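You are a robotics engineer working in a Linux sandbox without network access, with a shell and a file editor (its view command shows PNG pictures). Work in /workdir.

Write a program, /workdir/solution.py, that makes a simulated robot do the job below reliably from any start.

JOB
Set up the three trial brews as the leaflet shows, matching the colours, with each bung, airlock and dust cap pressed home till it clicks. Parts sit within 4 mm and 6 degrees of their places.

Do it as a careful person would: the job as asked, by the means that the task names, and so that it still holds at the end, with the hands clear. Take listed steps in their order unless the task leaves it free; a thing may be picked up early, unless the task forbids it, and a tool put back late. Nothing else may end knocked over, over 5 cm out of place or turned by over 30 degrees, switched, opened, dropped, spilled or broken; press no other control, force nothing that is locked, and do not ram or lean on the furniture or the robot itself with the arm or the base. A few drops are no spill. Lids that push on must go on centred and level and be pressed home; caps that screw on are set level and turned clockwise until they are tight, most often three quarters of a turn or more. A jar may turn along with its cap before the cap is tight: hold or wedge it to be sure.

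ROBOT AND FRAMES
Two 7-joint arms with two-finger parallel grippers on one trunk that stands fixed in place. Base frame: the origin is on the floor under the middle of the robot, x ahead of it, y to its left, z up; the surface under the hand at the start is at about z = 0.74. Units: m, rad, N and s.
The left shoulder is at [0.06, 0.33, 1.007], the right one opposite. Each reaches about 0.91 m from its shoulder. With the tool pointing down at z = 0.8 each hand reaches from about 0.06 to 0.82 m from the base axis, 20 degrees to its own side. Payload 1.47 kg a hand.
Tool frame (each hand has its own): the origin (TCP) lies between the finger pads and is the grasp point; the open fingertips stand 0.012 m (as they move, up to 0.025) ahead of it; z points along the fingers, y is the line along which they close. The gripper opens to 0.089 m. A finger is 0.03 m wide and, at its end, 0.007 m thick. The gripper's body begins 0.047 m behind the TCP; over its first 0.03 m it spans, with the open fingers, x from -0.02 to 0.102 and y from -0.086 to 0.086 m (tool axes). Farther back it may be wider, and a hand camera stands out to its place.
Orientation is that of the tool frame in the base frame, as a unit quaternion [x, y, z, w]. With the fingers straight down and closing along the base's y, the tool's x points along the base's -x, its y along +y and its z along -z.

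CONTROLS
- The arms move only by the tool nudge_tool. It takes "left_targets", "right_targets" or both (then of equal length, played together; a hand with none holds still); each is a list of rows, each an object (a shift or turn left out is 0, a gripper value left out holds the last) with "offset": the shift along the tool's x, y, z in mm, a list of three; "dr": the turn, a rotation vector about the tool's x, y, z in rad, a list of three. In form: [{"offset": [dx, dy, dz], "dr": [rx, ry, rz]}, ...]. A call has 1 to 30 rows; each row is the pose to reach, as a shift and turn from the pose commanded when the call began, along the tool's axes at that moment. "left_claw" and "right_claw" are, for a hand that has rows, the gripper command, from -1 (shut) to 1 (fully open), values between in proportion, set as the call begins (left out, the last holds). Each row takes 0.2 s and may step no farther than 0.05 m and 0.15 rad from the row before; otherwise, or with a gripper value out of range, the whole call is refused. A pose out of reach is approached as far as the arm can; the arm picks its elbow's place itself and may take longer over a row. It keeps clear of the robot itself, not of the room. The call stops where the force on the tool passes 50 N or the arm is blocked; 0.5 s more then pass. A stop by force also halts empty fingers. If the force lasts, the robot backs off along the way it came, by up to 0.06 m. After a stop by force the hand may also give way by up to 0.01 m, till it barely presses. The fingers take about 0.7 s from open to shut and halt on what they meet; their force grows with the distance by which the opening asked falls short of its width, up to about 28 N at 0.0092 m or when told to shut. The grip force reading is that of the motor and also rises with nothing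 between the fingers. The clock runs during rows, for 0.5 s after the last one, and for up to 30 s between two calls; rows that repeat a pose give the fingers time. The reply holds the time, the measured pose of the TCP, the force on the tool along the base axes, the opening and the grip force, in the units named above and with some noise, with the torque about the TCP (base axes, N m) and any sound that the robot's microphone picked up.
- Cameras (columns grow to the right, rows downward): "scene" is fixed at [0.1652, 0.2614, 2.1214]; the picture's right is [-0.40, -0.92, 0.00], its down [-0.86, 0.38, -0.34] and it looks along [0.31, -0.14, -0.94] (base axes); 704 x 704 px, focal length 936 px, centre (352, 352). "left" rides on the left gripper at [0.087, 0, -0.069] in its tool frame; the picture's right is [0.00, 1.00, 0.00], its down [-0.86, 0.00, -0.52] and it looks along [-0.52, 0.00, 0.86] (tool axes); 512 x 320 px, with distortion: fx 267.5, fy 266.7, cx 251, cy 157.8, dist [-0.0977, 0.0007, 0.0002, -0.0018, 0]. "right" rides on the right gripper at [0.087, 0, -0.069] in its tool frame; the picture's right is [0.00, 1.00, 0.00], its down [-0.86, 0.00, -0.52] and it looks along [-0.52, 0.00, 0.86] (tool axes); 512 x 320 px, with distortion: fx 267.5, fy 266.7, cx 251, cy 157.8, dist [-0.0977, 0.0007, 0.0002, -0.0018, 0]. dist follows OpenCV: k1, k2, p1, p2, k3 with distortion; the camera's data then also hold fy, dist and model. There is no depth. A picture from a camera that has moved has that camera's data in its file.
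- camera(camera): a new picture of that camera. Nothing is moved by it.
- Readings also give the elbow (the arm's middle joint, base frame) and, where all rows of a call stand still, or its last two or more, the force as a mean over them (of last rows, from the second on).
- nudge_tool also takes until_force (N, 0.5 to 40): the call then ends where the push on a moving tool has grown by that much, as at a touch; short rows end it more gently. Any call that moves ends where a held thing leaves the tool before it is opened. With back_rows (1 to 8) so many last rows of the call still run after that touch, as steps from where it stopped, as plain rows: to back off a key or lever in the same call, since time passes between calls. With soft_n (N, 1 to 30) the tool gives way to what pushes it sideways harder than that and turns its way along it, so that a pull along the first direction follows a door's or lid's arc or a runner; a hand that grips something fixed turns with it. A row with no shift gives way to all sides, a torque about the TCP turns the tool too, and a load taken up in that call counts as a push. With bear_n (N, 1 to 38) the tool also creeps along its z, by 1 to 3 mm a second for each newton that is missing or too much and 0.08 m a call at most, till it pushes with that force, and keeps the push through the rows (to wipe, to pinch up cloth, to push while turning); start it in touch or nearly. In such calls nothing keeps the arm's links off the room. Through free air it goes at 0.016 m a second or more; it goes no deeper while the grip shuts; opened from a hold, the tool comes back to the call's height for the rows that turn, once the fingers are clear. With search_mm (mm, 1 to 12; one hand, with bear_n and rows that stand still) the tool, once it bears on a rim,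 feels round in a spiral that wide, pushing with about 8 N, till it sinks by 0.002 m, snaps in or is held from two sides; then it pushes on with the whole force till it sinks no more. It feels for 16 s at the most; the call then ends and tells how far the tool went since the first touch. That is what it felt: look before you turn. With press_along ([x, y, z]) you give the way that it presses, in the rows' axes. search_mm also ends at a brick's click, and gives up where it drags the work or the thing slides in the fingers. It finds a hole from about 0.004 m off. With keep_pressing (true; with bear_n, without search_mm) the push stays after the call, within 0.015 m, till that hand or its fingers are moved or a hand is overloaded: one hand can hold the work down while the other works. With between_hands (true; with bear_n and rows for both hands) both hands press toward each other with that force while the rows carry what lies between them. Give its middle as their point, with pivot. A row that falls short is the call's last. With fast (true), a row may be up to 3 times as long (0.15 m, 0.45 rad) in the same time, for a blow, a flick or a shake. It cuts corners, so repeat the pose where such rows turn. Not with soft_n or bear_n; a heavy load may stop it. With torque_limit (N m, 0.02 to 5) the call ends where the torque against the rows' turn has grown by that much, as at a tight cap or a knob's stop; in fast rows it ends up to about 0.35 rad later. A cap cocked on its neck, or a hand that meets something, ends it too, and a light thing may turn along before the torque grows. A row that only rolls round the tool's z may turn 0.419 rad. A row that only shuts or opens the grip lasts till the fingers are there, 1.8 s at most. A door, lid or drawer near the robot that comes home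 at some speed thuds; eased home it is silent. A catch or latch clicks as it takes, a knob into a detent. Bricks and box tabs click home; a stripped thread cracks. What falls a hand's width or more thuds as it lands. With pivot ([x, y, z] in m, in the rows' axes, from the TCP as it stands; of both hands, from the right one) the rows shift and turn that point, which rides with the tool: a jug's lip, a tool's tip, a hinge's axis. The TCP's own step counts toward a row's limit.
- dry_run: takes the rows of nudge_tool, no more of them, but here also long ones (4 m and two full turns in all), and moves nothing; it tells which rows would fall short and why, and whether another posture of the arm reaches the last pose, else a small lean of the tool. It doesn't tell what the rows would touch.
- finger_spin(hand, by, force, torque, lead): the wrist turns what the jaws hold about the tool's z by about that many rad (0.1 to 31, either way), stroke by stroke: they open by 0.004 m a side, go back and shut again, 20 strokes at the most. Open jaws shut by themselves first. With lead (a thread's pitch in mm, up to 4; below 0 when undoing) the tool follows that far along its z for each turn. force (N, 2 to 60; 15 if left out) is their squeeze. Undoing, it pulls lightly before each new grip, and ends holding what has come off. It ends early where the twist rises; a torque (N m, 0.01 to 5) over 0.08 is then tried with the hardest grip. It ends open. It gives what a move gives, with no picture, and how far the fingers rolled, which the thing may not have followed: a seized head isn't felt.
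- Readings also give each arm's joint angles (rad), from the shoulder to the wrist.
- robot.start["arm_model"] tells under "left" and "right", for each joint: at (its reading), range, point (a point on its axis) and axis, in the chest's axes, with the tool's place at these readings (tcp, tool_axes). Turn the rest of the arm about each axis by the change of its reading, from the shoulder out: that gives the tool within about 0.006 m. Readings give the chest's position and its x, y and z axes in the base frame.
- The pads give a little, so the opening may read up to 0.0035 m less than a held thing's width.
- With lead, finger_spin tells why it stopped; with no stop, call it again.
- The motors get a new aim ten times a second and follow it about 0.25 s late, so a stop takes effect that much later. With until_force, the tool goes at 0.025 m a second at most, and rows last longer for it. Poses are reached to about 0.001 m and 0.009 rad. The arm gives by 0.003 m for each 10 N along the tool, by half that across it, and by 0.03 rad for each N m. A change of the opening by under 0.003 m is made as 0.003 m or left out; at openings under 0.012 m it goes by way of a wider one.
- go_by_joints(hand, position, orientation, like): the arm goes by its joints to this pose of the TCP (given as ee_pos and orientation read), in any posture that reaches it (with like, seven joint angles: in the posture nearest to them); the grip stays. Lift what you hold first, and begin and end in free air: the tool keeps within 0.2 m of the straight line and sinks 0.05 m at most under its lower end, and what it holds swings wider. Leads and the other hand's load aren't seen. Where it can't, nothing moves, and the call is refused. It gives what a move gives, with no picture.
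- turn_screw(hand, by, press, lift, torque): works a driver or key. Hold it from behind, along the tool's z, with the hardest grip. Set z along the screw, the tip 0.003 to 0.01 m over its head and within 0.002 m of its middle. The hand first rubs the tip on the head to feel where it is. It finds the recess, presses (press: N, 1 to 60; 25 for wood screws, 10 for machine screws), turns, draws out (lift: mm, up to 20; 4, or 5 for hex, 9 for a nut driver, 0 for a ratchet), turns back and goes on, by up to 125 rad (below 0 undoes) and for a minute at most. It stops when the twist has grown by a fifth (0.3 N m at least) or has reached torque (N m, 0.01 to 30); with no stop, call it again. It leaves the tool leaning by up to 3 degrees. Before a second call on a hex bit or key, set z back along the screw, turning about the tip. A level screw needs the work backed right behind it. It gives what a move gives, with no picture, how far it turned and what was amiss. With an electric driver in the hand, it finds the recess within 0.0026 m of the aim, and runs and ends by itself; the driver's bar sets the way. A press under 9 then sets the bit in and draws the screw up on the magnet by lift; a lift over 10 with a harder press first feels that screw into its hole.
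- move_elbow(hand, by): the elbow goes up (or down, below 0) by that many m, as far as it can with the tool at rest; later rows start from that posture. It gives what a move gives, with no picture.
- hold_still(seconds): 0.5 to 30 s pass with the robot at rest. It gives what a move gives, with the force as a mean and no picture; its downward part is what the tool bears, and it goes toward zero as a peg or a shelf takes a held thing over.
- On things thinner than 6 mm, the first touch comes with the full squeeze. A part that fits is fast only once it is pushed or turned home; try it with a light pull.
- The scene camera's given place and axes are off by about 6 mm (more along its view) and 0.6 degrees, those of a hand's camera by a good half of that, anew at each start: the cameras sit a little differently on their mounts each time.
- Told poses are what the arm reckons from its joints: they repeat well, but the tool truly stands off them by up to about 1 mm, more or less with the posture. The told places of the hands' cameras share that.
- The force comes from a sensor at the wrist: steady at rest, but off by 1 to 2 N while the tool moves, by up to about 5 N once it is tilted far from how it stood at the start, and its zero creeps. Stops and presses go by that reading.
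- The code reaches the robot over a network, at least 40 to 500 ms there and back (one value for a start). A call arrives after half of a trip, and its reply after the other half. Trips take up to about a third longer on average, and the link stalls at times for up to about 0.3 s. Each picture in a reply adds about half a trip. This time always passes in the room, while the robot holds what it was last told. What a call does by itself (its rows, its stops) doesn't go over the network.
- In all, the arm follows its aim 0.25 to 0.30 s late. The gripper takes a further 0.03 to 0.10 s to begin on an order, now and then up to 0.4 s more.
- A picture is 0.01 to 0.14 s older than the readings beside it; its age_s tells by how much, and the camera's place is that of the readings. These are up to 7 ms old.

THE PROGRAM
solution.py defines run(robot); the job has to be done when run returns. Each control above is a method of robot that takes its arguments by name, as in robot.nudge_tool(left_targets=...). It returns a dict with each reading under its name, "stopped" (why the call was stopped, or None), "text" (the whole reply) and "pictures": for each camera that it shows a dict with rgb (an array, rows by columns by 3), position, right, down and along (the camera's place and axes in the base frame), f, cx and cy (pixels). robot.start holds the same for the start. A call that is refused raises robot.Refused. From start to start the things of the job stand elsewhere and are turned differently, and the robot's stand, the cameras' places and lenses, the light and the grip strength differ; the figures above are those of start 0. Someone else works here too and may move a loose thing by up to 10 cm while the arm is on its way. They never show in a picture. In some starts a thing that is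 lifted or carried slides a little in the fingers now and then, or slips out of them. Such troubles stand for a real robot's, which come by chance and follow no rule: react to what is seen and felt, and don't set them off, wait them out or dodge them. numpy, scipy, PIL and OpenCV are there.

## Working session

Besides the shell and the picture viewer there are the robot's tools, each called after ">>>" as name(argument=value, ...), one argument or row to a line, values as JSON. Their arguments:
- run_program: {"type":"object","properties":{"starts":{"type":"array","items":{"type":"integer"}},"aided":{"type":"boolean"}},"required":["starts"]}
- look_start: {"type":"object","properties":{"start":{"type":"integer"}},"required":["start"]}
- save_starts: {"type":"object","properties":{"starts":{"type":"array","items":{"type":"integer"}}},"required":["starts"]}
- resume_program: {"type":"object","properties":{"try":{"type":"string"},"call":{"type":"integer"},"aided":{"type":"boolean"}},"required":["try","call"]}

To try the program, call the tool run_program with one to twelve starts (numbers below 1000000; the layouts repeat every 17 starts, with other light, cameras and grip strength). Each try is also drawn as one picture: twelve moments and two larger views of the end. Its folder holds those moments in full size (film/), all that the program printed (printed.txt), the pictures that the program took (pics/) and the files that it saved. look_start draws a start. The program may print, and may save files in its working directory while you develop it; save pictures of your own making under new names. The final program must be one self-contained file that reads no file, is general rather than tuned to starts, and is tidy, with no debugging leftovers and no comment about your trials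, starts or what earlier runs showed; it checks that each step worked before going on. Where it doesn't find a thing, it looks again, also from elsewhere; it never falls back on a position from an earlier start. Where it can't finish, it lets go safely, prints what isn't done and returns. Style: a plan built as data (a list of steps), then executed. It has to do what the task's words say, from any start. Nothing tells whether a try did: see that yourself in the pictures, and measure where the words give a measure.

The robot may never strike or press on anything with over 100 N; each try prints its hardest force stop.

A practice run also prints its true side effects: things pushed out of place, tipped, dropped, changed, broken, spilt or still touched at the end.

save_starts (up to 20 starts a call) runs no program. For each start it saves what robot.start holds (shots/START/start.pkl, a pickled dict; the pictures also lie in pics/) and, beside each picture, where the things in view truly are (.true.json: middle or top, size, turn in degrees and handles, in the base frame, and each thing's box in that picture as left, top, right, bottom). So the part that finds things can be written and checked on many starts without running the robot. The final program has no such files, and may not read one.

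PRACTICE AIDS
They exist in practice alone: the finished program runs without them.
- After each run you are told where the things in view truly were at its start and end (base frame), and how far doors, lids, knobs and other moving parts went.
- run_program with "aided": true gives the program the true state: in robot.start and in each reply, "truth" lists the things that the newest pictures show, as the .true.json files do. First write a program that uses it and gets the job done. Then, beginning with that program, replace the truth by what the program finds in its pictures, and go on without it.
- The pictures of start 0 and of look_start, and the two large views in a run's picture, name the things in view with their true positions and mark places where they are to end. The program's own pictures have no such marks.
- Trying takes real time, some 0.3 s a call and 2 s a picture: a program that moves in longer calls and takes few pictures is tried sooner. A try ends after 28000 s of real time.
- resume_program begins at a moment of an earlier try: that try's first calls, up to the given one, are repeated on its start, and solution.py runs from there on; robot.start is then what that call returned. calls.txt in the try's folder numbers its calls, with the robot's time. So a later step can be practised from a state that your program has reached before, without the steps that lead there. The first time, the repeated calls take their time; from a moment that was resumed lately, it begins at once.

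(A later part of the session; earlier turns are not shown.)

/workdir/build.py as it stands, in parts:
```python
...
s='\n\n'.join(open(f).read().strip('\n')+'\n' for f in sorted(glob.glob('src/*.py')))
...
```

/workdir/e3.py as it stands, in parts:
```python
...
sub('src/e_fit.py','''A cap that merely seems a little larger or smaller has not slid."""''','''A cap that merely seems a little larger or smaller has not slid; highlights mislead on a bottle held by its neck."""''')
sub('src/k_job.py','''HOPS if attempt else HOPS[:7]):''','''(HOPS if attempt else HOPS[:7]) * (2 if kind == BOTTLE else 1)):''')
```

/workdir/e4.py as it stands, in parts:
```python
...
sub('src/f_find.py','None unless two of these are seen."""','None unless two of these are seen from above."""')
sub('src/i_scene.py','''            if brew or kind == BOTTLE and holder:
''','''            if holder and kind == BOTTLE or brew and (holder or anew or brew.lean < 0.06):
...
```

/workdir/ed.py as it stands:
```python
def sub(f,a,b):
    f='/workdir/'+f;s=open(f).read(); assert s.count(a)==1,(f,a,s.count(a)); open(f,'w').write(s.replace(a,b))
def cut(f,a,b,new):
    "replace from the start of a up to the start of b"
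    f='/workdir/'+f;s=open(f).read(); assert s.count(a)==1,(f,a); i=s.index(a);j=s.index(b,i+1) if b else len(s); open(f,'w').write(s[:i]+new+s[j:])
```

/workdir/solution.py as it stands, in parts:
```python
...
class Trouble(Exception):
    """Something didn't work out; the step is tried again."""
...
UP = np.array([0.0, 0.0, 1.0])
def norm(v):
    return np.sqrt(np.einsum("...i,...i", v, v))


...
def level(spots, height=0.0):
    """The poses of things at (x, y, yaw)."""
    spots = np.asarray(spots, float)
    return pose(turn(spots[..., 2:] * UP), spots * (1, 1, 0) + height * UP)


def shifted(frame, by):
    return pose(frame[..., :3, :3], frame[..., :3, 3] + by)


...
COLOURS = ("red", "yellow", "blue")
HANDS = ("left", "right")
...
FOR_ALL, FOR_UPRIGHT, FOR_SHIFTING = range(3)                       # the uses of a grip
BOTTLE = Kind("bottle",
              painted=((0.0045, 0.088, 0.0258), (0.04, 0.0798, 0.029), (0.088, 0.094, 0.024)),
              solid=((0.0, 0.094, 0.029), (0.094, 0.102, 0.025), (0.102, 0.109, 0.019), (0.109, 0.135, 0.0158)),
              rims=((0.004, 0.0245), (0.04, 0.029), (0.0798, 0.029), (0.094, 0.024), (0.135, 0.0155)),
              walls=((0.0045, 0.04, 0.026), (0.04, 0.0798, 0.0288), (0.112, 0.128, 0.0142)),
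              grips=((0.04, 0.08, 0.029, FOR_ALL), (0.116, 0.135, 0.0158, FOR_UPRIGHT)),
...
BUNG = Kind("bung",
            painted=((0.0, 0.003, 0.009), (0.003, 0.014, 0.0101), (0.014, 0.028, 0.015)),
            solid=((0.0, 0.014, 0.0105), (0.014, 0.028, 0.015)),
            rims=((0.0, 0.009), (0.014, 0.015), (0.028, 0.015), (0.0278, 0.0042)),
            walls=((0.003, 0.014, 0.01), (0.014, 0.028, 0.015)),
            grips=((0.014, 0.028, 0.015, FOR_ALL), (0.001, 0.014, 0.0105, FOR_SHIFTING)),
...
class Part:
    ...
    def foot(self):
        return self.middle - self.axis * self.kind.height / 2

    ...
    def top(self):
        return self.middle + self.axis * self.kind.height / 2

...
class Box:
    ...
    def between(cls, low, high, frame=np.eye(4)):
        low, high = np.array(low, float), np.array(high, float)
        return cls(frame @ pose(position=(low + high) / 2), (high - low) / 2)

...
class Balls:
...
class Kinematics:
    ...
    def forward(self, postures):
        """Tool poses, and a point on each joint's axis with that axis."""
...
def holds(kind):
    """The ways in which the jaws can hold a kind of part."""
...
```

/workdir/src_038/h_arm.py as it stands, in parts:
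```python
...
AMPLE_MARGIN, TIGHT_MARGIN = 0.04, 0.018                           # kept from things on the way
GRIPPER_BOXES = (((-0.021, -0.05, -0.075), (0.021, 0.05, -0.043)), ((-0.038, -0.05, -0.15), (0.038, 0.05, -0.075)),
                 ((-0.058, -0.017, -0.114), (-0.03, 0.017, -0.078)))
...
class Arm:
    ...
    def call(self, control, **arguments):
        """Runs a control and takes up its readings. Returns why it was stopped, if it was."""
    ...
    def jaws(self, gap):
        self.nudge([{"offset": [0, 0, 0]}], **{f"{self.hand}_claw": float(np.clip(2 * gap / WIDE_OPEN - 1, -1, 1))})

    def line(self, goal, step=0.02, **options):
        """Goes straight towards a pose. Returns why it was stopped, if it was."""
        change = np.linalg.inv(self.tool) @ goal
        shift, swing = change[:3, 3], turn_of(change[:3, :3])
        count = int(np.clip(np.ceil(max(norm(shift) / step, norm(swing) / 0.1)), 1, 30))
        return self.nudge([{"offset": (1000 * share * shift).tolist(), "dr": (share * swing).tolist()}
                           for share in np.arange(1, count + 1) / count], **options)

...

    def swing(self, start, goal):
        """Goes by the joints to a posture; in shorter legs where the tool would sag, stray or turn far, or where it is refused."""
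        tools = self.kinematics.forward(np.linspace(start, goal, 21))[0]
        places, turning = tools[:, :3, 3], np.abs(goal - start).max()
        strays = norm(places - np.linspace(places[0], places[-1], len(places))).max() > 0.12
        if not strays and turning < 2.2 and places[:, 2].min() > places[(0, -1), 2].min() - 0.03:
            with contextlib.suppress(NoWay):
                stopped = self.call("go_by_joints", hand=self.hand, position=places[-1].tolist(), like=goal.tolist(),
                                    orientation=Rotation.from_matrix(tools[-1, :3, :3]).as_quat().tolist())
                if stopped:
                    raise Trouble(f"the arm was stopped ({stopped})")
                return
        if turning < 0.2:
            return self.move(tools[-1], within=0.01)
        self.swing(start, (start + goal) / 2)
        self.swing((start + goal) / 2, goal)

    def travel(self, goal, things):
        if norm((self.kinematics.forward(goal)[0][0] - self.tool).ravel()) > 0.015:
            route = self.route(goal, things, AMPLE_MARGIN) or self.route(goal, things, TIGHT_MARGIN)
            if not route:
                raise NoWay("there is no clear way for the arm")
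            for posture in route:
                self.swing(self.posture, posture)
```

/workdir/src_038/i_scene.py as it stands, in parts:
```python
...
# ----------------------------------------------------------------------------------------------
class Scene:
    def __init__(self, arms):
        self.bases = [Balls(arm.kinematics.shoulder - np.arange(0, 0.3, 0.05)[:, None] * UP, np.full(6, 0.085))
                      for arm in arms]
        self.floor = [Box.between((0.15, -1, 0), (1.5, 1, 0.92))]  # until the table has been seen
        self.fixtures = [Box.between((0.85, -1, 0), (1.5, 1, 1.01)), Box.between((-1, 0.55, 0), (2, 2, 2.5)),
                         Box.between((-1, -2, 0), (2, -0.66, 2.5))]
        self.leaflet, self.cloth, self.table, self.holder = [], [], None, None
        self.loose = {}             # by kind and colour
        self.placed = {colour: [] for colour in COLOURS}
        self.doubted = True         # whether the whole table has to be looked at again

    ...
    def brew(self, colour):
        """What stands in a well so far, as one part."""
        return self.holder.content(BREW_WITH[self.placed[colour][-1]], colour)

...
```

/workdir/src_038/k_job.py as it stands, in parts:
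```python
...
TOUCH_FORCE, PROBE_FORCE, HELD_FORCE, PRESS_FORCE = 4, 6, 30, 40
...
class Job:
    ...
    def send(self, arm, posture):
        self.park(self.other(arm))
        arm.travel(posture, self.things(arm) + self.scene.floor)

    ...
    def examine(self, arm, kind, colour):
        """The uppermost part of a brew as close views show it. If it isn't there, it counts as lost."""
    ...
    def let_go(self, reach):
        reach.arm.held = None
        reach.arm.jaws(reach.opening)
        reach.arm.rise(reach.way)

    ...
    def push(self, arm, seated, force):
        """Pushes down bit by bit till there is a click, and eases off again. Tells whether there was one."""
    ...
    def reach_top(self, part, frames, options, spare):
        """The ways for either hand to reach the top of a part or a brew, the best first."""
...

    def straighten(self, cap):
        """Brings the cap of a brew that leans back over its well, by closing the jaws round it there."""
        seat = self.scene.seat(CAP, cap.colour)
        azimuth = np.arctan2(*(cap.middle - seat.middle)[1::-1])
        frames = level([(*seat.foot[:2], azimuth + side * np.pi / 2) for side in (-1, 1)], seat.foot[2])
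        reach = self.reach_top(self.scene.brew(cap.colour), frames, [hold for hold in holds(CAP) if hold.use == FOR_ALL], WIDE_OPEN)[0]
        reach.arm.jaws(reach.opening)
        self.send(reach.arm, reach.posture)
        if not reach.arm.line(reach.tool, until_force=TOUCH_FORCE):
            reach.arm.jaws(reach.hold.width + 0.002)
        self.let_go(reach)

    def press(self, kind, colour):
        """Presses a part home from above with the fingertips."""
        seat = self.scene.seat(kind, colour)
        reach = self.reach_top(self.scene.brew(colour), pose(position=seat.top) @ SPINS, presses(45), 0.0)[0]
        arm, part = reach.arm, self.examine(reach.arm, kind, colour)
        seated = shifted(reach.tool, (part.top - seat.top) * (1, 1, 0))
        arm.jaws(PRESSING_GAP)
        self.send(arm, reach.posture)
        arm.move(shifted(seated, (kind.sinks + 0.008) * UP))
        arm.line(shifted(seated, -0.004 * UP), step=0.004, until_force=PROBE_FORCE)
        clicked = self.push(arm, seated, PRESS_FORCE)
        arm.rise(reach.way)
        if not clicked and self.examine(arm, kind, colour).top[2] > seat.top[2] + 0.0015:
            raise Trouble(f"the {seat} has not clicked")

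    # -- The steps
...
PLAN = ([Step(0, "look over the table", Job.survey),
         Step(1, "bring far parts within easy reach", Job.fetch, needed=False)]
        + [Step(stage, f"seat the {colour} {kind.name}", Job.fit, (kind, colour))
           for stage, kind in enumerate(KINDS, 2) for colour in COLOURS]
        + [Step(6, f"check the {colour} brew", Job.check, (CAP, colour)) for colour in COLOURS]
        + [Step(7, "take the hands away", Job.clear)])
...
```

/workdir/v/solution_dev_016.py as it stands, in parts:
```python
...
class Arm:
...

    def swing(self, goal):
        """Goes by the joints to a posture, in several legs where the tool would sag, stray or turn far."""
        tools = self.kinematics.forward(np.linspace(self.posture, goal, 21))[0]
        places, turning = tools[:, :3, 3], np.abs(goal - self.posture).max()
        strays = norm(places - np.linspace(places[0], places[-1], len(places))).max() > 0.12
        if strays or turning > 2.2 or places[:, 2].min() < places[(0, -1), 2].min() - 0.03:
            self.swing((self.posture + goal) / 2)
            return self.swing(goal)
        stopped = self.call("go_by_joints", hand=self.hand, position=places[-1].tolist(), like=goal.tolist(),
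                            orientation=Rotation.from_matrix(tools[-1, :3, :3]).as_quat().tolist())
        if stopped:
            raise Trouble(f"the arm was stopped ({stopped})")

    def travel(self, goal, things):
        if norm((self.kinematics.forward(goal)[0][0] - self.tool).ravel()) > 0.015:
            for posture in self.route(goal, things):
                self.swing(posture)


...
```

```bash
cd /workdir && cat ed.py && python3 - <<'E'
from ed import sub,cut
cut('src/h_arm.py','    def swing(self, start, goal):','    def travel(self, goal, things):','''    def swing(self, goal):
        """Goes by the joints to a posture, in short legs: for a long one the robot may choose a posture and a way of its own."""
        for posture in np.linspace(self.posture, goal, 2 + int(np.abs(goal - self.posture).max() / LEG))[1:]:
            tool = self.kinematics.forward(posture)[0][0]
            try:
                stopped = self.call("go_by_joints", hand=self.hand, position=tool[:3, 3].tolist(), like=posture.tolist(),
                                    orientation=Rotation.from_matrix(tool[:3, :3]).as_quat().tolist())
            except NoWay:
                stopped = self.line(tool)
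            if stopped:
                raise Trouble(f"the arm was stopped ({stopped})")

''')
sub('src/h_arm.py','self.swing(self.posture, posture)','self.swing(posture)')
sub('src/h_arm.py','''GRIPPER_BOXES = (''','''LEG = 0.42                                                         # the most that a joint turns in one call
GRIPPER_BOXES = (''')
sub('src/i_scene.py','''        self.bases = [Balls(arm.kinematics.shoulder - np.arange(0, 0.3, 0.05)[:, None] * UP, np.full(6, 0.085))
                      for arm in arms]
''','''        self.bases = [MAST] + [Balls(arm.kinematics.shoulder - np.arange(0, 0.3, 0.05)[:, None] * UP, np.full(6, 0.085))
                               for arm in arms]
''')
sub('src/i_scene.py','''class Scene:
''','''MAST = Box.between((-0.18, -0.03, 0), (-0.12, 0.03, 2.5))           # on the robot's stand, between its arms


class Scene:
''')
cut('src/k_job.py','    def straighten(self, cap):','    def press(self, kind, colour):','''    def straighten(self, part):
        """Rights the uppermost part of a brew over its well by gripping it there, and pushes it in if it isn't home."""
        seat = self.scene.seat(part.kind, part.colour)
        azimuth, proud = np.arctan2(*(part.top - seat.top)[1::-1]), max(part.middle[2] - seat.middle[2], 0)
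        frames = level([(*seat.foot[:2], azimuth + side * np.pi / 2) for side in (-1, 1)], seat.foot[2] + proud)
        options = [hold for hold in holds(part.kind) if hold.use == FOR_ALL]
        reach = self.reach_top(self.scene.brew(part.colour), frames, options, 2 * norm((part.top - seat.top)[:2]) + 0.012)[0]
        reach.arm.jaws(reach.opening)
        self.send(reach.arm, reach.posture)
        if not reach.arm.line(reach.tool, until_force=TOUCH_FORCE):
            reach.arm.jaws(0)
            if (part.kind, part.colour) not in self.home:
                self.push(reach.arm, shifted(reach.tool, -proud * UP), HELD_FORCE)
        self.let_go(reach)

''')
sub('src/k_job.py','''        if not clicked and self.examine(arm, kind, colour).top[2] > seat.top[2] + 0.0015:
            raise Trouble(f"the {seat} has not clicked")
''','''        if not clicked:
            part = self.examine(arm, kind, colour)
            if part.top[2] > seat.top[2] + 0.0015:
                self.straighten(part)
                raise Trouble(f"the {seat} has not clicked")
''')
E
cat > exp7_tail.py <<'E'

dev_run = run
PLAN[:] = [step for step in PLAN if step.stage in (0, 7) or step.part == (BUNG, "blue")]
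_init = Job.__init__
def init(s, robot):
    _init(s, robot)
    s.scene.placed = {c: [BOTTLE] for c in COLOURS}; s.scene.placed["blue"].append(BUNG)
    s.home = {(BOTTLE, c) for c in COLOURS}
Job.__init__ = init
Scene.filled = property(lambda s: [c for c in COLOURS if s.placed[c]] if s.holder else [])
def run(robot):
    class Shim:
        start = dict(robot.start, pictures={h: robot.camera(camera=h)["pictures"][h] for h in HANDS})
        def __getattr__(s, name): return getattr(robot, name)
    dev_run(Shim())
E
grep -n "self.bases" src/*.py; python3 build.py dev && cat exp7_tail.py >> solution.py
```

```text
def sub(f,a,b):
    f='/workdir/'+f;s=open(f).read(); assert s.count(a)==1,(f,a,s.count(a)); open(f,'w').write(s.replace(a,b))
def cut(f,a,b,new):
    "replace from the start of a up to the start of b"
    f='/workdir/'+f;s=open(f).read(); assert s.count(a)==1,(f,a); i=s.index(a);j=s.index(b,i+1) if b else len(s); open(f,'w').write(s[:i]+new+s[j:])
src/i_scene.py:9:        self.bases = [MAST] + [Balls(arm.kinematics.shoulder - np.arange(0, 0.3, 0.05)[:, None] * UP, np.full(6, 0.085))
src/i_scene.py:37:        return self.bases + self.fixtures + self.leaflet + self.cloth + ([self.holder.box()] if self.holder else [])
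2354 lines
```

>>> resume_program(
  try="038_start210",
  call=293,
  aided=true,
)

```text
start 210: the program ran to its end; ended at 815 s after 291 calls; force stops 0; side effects: none; picture: runs/046_start210/film.png
truly, at the start (base frame, m): bottle holder middle [0.497, 0.052, 0.76], turned -139.0 degrees; trial bottle middle [0.697, 0.32, 0.817], turned 24.0 degrees; trial bottle middle [0.551, 0.251, 0.817], turned -94.0 degrees; trial bottle middle [0.436, 0.383, 0.769], turned -101.0 degrees; bored bung middle [0.529, -0.359, 0.764], turned 12.0 degrees; airlock middle [0.695, -0.198, 0.788], turned -87.0 degrees; dust cap middle [0.606, -0.271, 0.756], turned -120.0 degrees; bored bung middle [0.521, -0.177, 0.764], turned -175.0 degrees; airlock middle [0.751, -0.267, 0.775], turned -70.0 degrees; dust cap middle [0.623, -0.346, 0.756], turned -87.0 degrees; bored bung middle [0.69, -0.133, 0.755], turned 3.0 degrees; airlock middle [0.703, -0.341, 0.788], turned -87.0 degrees; dust cap middle [0.596, -0.169, 0.756], turned -92.0 degrees; airlock board middle [0.624, -0.274, 0.756], turned -87.0 degrees
truly, at the end (base frame, m): bottle holder middle [0.496, 0.052, 0.76], turned -139.0 degrees; trial bottle middle [0.564, 0.111, 0.821], turned 26.0 degrees; trial bottle middle [0.496, 0.053, 0.821], turned -124.0 degrees; trial bottle middle [0.428, -0.007, 0.821], turned 154.0 degrees; bored bung middle [0.529, -0.359, 0.764], turned 12.0 degrees; airlock middle [0.695, -0.198, 0.788], turned -87.0 degrees; dust cap middle [0.606, -0.271, 0.756], turned -120.0 degrees; bored bung middle [0.521, -0.177, 0.764], turned -175.0 degrees; airlock middle [0.751, -0.267, 0.775], turned -70.0 degrees; dust cap middle [0.623, -0.346,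 0.756], turned -87.0 degrees; bored bung middle [0.428, -0.007, 0.89], turned 48.0 degrees; airlock middle [0.703, -0.341, 0.788], turned -87.0 degrees; dust cap middle [0.596, -0.169, 0.756], turned -92.0 degrees
Setback in trying to seat the blue bung: the blue bung was not found
```

```bash
cd /workdir && cut -c1-220 runs/046_start210/log.txt; grep nudge runs/046_start210/calls.log | cut -c1-230 | tail -42
```

```text
   0   446 survey 
  84   539  = solve 12 views [[-0.2, 0.3, -0.6, -5.4, 2.9, -3.8], [1.6, 2.3, -1.5, 0.9, 6.8, -0.2]]
  84   539 = survey missing [] cam [[-0.2, 0.3, -0.6, -5.4, 2.9, -3.8], [1.6, 2.3, -1.5, 0.9, 6.8, -0.2]]
  84   539 press blue bung
  84   539  = reach_top ['r fam(0.0,) c0.1(h0.0) lean0 az0 op22', 'l fam(0.0,) c0.1(h0.0) lean0 az0 op22', 'r fam(0.262,) c1.0(h0.8) lean15 az45 op22']
 104   580  = fit_brew blue bottle at [0.429, -0.008, 0.822] lean 0.2 az -123 | ERR [0.9, -0.7, 0.6] tilt 0 cred 1.09
 104   580  TROUBLE in examine : the blue bung was not found
 104   580 recover 
 104   580 survey 
 183   668 = survey missing [] cam [[-0.2, 0.3, -0.6, -5.4, 2.9, -3.8], [1.6, 2.3, -1.5, 0.9, 6.8, -0.2]]
 183   668 place blue bung
 183   668  = solve 15 views [[-0.3, 0.3, -0.8, -4.9, 3.5, -3.4], [1.2, 1.9, -1.8, -0.3, 7.4, 1.0]]
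 198   707  = prepare blue bung at [0.294, 0.021, 0.754] lean 180.0 az 0 | ERR [-0.0, 0.3, 0.0] tilt 180 cred 1.26 DETOUR 2.6 l fam(0.014, 120, -1) c3.5(h2.0) lean60 az-105 op46
 217   734  = look_past blue bung at [0.292, 0.023, 0.833] lean 179.3 az -110 | ERR [-1.2, 0.9, 3.7] tilt 180 in hand [-2.2, 0.5, 14.3] [-0.864 -0.     0.504] gap 0.0242
 217   734  = take gap 0.0242 in hand [-2.2, 0.5, 14.3] [-0.864 -0.     0.504]
 217   734  set_aside 
 217   734   = replan l fam() c0.3(h0.0) lean30 az90 op45
 228   752  = solve 19 views [[-0.4, 0.6, -0.8, -4.3, 3.5, -3.4], [1.0, 1.7, -1.9, -0.9, 7.6, 1.2]]
 240   763  = prepare blue bung at [0.445, 0.263, 0.753] lean 89.5 az 89 | ERR [-0.4, -0.6, -1.5] tilt 90 cred 1.60  0.8 l fam(0.014, 90, -1) c1.4(h1.1) lean0 az89 op46
 256   780  = look_past blue bung at [0.444, 0.264, 0.828] lean 89.9 az 89 | ERR [-0.4, -0.6, -0.7] tilt 90 in hand [18.1, 0.1, 17.6] [-1.     0.     0.008] gap 0.025
 256   780  = take gap 0.0250 in hand [18.1, 0.1, 17.6] [-1.     0.     0.008]
 256   780  = replan l fam() c0.4(h0.0) lean90 az30 op46
 262   787  = look_past blue bung at [0.362, 0.025, 0.893] lean 0.2 az 97 | ERR [-1.0, 0.1, -1.5] tilt 0 in hand [18.0, 0.2, 17.5] [-1.    0.    0.01] gap 0.025
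 267   792  = look_past blue bung at [0.472, -0.085, 0.893] lean 0.4 az 74 | ERR [-1.3, -0.1, -1.4] tilt 0 in hand [18.0, 0.2, 17.5] [-1.    0.    0.01] gap 0.025
 267   792  = fit_brew blue bottle at [0.427, -0.007, 0.82] lean 0.3 az -125 | ERR [-1.3, 0.2, -1.2] tilt 0 cred 1.39
 272   798  = probe 1.9 off [1.0, 0.2] F [-0.5, 1.2, 0.1]
 275   801  = probe 2.9 off [0.4, -0.4] F [-0.9, 1.1, 0.8]
 281   806  !  snap
 282   807  = push off [1.9, 0.2, -1.2] F [0.6, 1.0, 4.7] clicked True
 289   815 END cpu 54 MB 269
1 447.6 nudge_tool right 1 [0, 0, 0] {'right_claw': 1.0} -> [0.4432, -0.0165, 0.9765] F[0.1, 0.4, 1.1] M[-0.11, -0.17, 0.07] gap 0.0889  
44 495.9 nudge_tool left 1 [0, 0, 0] {'left_claw': 1.0} -> [0.2803, 0.3304, 1.1276] F[-0.5, 0.7, 0.3] M[-0.09, -0.06, 0.01] gap 0.0889  
105 581.6 nudge_tool right 1 [0, 0, 0] {'right_claw': 1.0} -> [0.3557, -0.1418, 1.0164] F[0.1, 0.2, 0.4] M[0.0, 0.05, -0.01] gap 0.0889  
145 624.6 nudge_tool left 1 [0, 0, 0] {'left_claw': 1.0} -> [0.2805, 0.3299, 1.1274] F[-0.8, 0.6, -0.3] M[-0.1, -0.11, 0.02] gap 0.0889  
199 713.4 nudge_tool left 1 [0, 0, 0] {'left_claw': 0.03370786516853941} -> [0.2261, 0.0492, 0.8423] F[-0.5, 0.2, 0.0] M[-0.01, -0.05, -0.01] gap 0.046  
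209 725.8 nudge_tool left 3 [-37.3, 0.9, 21.9] {} -> [0.2964, 0.0331, 0.7997] F[-0.5, 0.4, 0.0] M[-0.02, -0.01, 0.11] gap 0.046  
212 727.8 nudge_tool left 1 [-2.4, -0.4, 1.0] {} -> [0.2975, 0.0333, 0.7972] F[-0.5, 0.3, 0.1] M[-0.01, -0.01, 0.11] gap 0.046  
213 729.7 nudge_tool left 4 [-26.5, 0.7, 15.5] {'until_force': 4} -> [0.2962, 0.0333, 0.7669] F[-0.5, 0.4, -0.1] M[-0.03, -0.02, 0.12] gap 0.046  
214 731.4 nudge_tool left 1 [0, 0, 0] {'left_claw': -1.0} -> [0.2963, 0.0333, 0.7671] F[0.0, 0.4, 0.5] M[-0.03, -0.02, 0.1] gap 0.0242  
215 732.6 nudge_tool left 3 [65.3, -0.1, -36.9] {} -> [0.2959, 0.0336, 0.8418] F[-0.8, 0.3, -0.5] M[-0.05, -0.03, 0.11] gap 0.0242  
226 749.0 nudge_tool left 5 [46.3, -0.6, 77.8] {'until_force': 4} -> [0.4396, 0.2506, 0.7694] F[-1.3, 0.5, 0.2] M[-0.06, -0.1, -0.06] gap 0.0242 stopped in row 5 (left hand): the force on the tool changed by as much as was asked; 
227 750.8 nudge_tool left 1 [0, 0, 0] {'left_claw': 0.0157303370786519} -> [0.4405, 0.2504, 0.7693] F[-1.0, 0.7, -0.4] M[-0.05, -0.1, -0.06] gap 0.0452  
228 752.0 nudge_tool left 3 [-37.7, 0.0, -64.8] {} -> [0.4406, 0.25, 0.8448] F[-0.8, 0.5, -0.1] M[-0.05, -0.07, -0.05] gap 0.0452  
241 764.8 nudge_tool left 1 [0, 0, 0] {'left_claw': 0.03370786516853941} -> [0.3681, 0.3093, 0.8522] F[-0.7, 0.4, -0.1] M[-0.04, -0.08, 0.06] gap 0.0452  
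248 773.3 nudge_tool left 3 [-0.2, -0.2, 48.2] {} -> [0.4452, 0.2819, 0.7986] F[-0.4, 0.2, 0.3] M[-0.02, -0.07, 0.02] gap 0.0452  
251 775.4 nudge_tool left 1 [-0.2, 0.6, -0.3] {} -> [0.4442, 0.2821, 0.7984] F[-0.9, 0.1, -0.1] M[-0.01, -0.11, 0.01] gap 0.0452  
252 777.0 nudge_tool left 3 [0.4, -0.3, 26.8] {'until_force': 4} -> [0.4448, 0.2817, 0.7718] F[-0.7, 0.6, 0.2] M[-0.07, -0.08, 0.02] gap 0.0452  
253 778.0 nudge_tool left 1 [0, 0, 0] {'left_claw': -1.0} -> [0.4449, 0.2817, 0.7722] F[-0.8, 0.6, 0.6] M[-0.07, -0.11, 0.02] gap 0.025  
254 779.2 nudge_tool left 3 [-0.6, -0.2, -75.0] {} -> [0.4444, 0.2827, 0.8469] F[-0.9, 0.5, -0.4] M[-0.06, -0.11, 0.02] gap 0.025  
269 794.7 nudge_tool left 3 [57.7, 0.6, -2.0] {} -> [0.4107, -0.0166, 0.9238] F[-0.9, 1.0, -0.2] M[0.01, 0.07, -0.16] gap 0.0289  
270 795.5 nudge_tool left 1 [-0.3, 0.2, 0.7] {} -> [0.4121, -0.0157, 0.9249] F[-0.9, 0.6, -0.1] M[0.02, 0.05, -0.13] gap 0.0308  
271 796.3 nudge_tool left 1 [0.8, 0.1, -1.0] {} -> [0.4107, -0.0165, 0.9236] F[-0.7, 0.8, 0.1] M[-0.01, 0.1, -0.13] gap 0.0308  
272 797.9 nudge_tool left 9 [24.5, 0.1, 0.4] {'until_force': 6} -> [0.4122, -0.0158, 0.9172] F[-0.5, 1.2, 0.1] M[0.0, 0.08, -0.19] gap 0.0308 stopped in row 5 (left hand): the force on the tool changed by as much as was asked; the
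273 798.7 nudge_tool left 1 [-6.9, -0.0, 0.1] {} -> [0.4113, -0.0158, 0.9244] F[-0.8, 1.1, 0.3] M[0.0, 0.1, -0.18] gap 0.0308  
274 799.5 nudge_tool left 1 [0.3, -1.1, 1.4] {} -> [0.4128, -0.0166, 0.9242] F[-1.0, 1.1, 0.1] M[0.0, 0.08, -0.19] gap 0.0308  
275 801.2 nudge_tool left 9 [25.1, 0.3, 0.2] {'until_force': 6} -> [0.4134, -0.0164, 0.9162] F[-0.9, 1.1, 0.8] M[0.03, 0.05, -0.17] gap 0.0308 stopped in row 5 (left hand): the force on the tool changed by as much as was asked; th
276 802.0 nudge_tool left 1 [4.0, -0.0, -0.1] {} -> [0.4134, -0.0165, 0.9159] F[-2.5, 1.6, 8.5] M[0.1, -0.01, -0.15] gap 0.0308  
277 802.8 nudge_tool left 1 [4.0, 0.4, -0.4] {} -> [0.413, -0.0162, 0.9125] F[-2.5, 2.0, 8.7] M[0.15, -0.04, -0.03] gap 0.0308  
278 803.6 nudge_tool left 1 [4.0, 0.2, -0.2] {} -> [0.4129, -0.016, 0.912] F[-2.4, 2.0, 16.3] M[0.15, -0.11, -0.15] gap 0.0308  
279 804.4 nudge_tool left 1 [4.0, 0.1, -0.2] {} -> [0.4131, -0.0162, 0.9109] F[-4.1, 3.0, 22.7] M[0.27, -0.17, -0.06] gap 0.0308  
280 805.2 nudge_tool left 1 [4.0, 0.8, -0.6] {} -> [0.4132, -0.016, 0.9085] F[-3.0, 2.0, 25.2] M[0.28, -0.32, -0.11] gap 0.0308  
281 806.0 nudge_tool left 1 [4.0, 0.3, -0.5] {} -> [0.4129, -0.0159, 0.9035] F[-1.2, 2.5, 23.4] M[0.29, -0.32, -0.18] gap 0.0308  snap
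282 806.8 nudge_tool left 1 [-9.6, -1.0, 1.2] {} -> [0.4131, -0.0158, 0.9039] F[0.6, 1.0, 4.7] M[-0.03, -0.28, -0.12] gap 0.0308  
283 808.2 nudge_tool left 1 [0, 0, 0] {'left_claw': 0.03370786516853941} -> [0.413, -0.0158, 0.9038] F[-0.9, 0.8, -0.1] M[0.03, 0.03, -0.15] gap 0.0456  
284 809.4 nudge_tool left 3 [-75.0, 0.4, 0.2] {} -> [0.4128, -0.0161, 0.9764] F[-0.7, 0.8, -0.3] M[0.04, 0.0, -0.15] gap 0.0456  
```

```bash
cd /workdir && ls && ls src && wc -l src/* && cat build.py
```

```text
br.py
build.py
c1.py
c2.py
cal.pkl
cv_.py
data.py
dev_tail.py
dev_traces.py
dump.py
dump2.py
e.py
e1.py
e2.py
e3.py
e4.py
ed.py
endpics.py
exp1.py
exp2.py
exp3_tail.py
exp4_tail.py
exp5_tail.py
exp6_tail.py
exp7_tail.py
exp_lib.py
final_A.py
final_B.py
final_C.py
fing.py
fits.pkl
gbj.pkl
gbj2.pkl
gtb.pkl
ho.py
ih.py
inhand.py
lay.py
ld.py
m0.txt
m1.txt
m2.txt
mock
mock.py
model10.py
mont.py
o0.txt
o1.txt
p1.py
p2.py
p3.py
p4.py
p5.py
p6.py
pics
probe.py
probe_tail.py
pts.pkl
pv.py
px.pkl
q.py
q10.py
q11.py
q12.py
q13.py
q14.py
q15.py
q16.py
q17.py
q18.py
q19.py
q2.py
q20.py
q21.py
q22.py
q23.py
q24.py
q25.py
q26.py
q27.py
q28.py
q3.py
q30.py
q31.py
q32.py
q33.py
q34.py
q35.py
q4.py
q5.py
q6.py
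r1.py
replay.py
resume_tail.py
runs
s3.pkl
seq.py
shots
sm.py
snap.py
snap17.py
solution.py
src
src_026
src_028
src_031
src_038
st.py
start0
t.py
t2.py
t3.py
tplan.py
tscene.py
v
a_geom.py
b_kinds.py
c_kin.py
d_view.py
e_fit.py
f_find.py
g_parts.py
h_arm.py
i_scene.py
j_plan.py
k_job.py
   121 src/a_geom.py
   229 src/b_kinds.py
    86 src/c_kin.py
   224 src/d_view.py
   194 src/e_fit.py
   174 src/f_find.py
   142 src/g_parts.py
   201 src/h_arm.py
   145 src/i_scene.py
   182 src/j_plan.py
   535 src/k_job.py
  2233 total
import glob,sys
s='\n\n'.join(open(f).read().strip('\n')+'\n' for f in sorted(glob.glob('src/*.py')))
if 'dev' in sys.argv: s+=open('dev_tail.py').read().replace('exec(DEV_TRACES)',open('dev_traces.py').read())
open('solution.py','w').write(s);compile(s,'solution.py','exec');print(len(s.split('\n')),'lines')
```

```bash
cd /workdir && cat exp7_tail.py && ls runs | tail -20 && ls runs/046_start210 && cat runs/046_start210/log.txt | head -60
```

```text
dev_run = run
PLAN[:] = [step for step in PLAN if step.stage in (0, 7) or step.part == (BUNG, "blue")]
_init = Job.__init__
def init(s, robot):
    _init(s, robot)
    s.scene.placed = {c: [BOTTLE] for c in COLOURS}; s.scene.placed["blue"].append(BUNG)
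    s.home = {(BOTTLE, c) for c in COLOURS}
Job.__init__ = init
Scene.filled = property(lambda s: [c for c in COLOURS if s.placed[c]] if s.holder else [])
def run(robot):
    class Shim:
        start = dict(robot.start, pictures={h: robot.camera(camera=h)["pictures"][h] for h in HANDS})
        def __getattr__(s, name): return getattr(robot, name)
    dev_run(Shim())
038_start204
038_start205
038_start206
038_start207
038_start208
038_start209
038_start210
038_start211
038_start212
038_start213
038_start214
038_start215
039_start209
040_start209
041_start209
042_start209
043_start209
044_start209
045_start209
046_start210
calls.log
calls.txt
film
film.png
log.txt
pics
printed.txt
rec.pkl
solution.py
   0   446 survey 
  84   539  = solve 12 views [[-0.2, 0.3, -0.6, -5.4, 2.9, -3.8], [1.6, 2.3, -1.5, 0.9, 6.8, -0.2]]
  84   539 = survey missing [] cam [[-0.2, 0.3, -0.6, -5.4, 2.9, -3.8], [1.6, 2.3, -1.5, 0.9, 6.8, -0.2]]
  84   539 press blue bung
  84   539  = reach_top ['r fam(0.0,) c0.1(h0.0) lean0 az0 op22', 'l fam(0.0,) c0.1(h0.0) lean0 az0 op22', 'r fam(0.262,) c1.0(h0.8) lean15 az45 op22']
 104   580  = fit_brew blue bottle at [0.429, -0.008, 0.822] lean 0.2 az -123 | ERR [0.9, -0.7, 0.6] tilt 0 cred 1.09
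 104   580  TROUBLE in examine : the blue bung was not found
 104   580 recover 
 104   580 survey 
 183   668 = survey missing [] cam [[-0.2, 0.3, -0.6, -5.4, 2.9, -3.8], [1.6, 2.3, -1.5, 0.9, 6.8, -0.2]]
 183   668 place blue bung
 183   668  = solve 15 views [[-0.3, 0.3, -0.8, -4.9, 3.5, -3.4], [1.2, 1.9, -1.8, -0.3, 7.4, 1.0]]
 198   707  = prepare blue bung at [0.294, 0.021, 0.754] lean 180.0 az 0 | ERR [-0.0, 0.3, 0.0] tilt 180 cred 1.26 DETOUR 2.6 l fam(0.014, 120, -1) c3.5(h2.0) lean60 az-105 op46
 217   734  = look_past blue bung at [0.292, 0.023, 0.833] lean 179.3 az -110 | ERR [-1.2, 0.9, 3.7] tilt 180 in hand [-2.2, 0.5, 14.3] [-0.864 -0.     0.504] gap 0.0242
 217   734  = take gap 0.0242 in hand [-2.2, 0.5, 14.3] [-0.864 -0.     0.504]
 217   734  set_aside 
 217   734   = replan l fam() c0.3(h0.0) lean30 az90 op45
 228   752  = solve 19 views [[-0.4, 0.6, -0.8, -4.3, 3.5, -3.4], [1.0, 1.7, -1.9, -0.9, 7.6, 1.2]]
 240   763  = prepare blue bung at [0.445, 0.263, 0.753] lean 89.5 az 89 | ERR [-0.4, -0.6, -1.5] tilt 90 cred 1.60  0.8 l fam(0.014, 90, -1) c1.4(h1.1) lean0 az89 op46
 256   780  = look_past blue bung at [0.444, 0.264, 0.828] lean 89.9 az 89 | ERR [-0.4, -0.6, -0.7] tilt 90 in hand [18.1, 0.1, 17.6] [-1.     0.     0.008] gap 0.025
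 256   780  = take gap 0.0250 in hand [18.1, 0.1, 17.6] [-1.     0.     0.008]
 256   780  = replan l fam() c0.4(h0.0) lean90 az30 op46
 262   787  = look_past blue bung at [0.362, 0.025, 0.893] lean 0.2 az 97 | ERR [-1.0, 0.1, -1.5] tilt 0 in hand [18.0, 0.2, 17.5] [-1.    0.    0.01] gap 0.025
 267   792  = look_past blue bung at [0.472, -0.085, 0.893] lean 0.4 az 74 | ERR [-1.3, -0.1, -1.4] tilt 0 in hand [18.0, 0.2, 17.5] [-1.    0.    0.01] gap 0.025
 267   792  = fit_brew blue bottle at [0.427, -0.007, 0.82] lean 0.3 az -125 | ERR [-1.3, 0.2, -1.2] tilt 0 cred 1.39
 272   798  = probe 1.9 off [1.0, 0.2] F [-0.5, 1.2, 0.1]
 275   801  = probe 2.9 off [0.4, -0.4] F [-0.9, 1.1, 0.8]
 281   806  !  snap
 282   807  = push off [1.9, 0.2, -1.2] F [0.6, 1.0, 4.7] clicked True
 289   815 END cpu 54 MB 269
```

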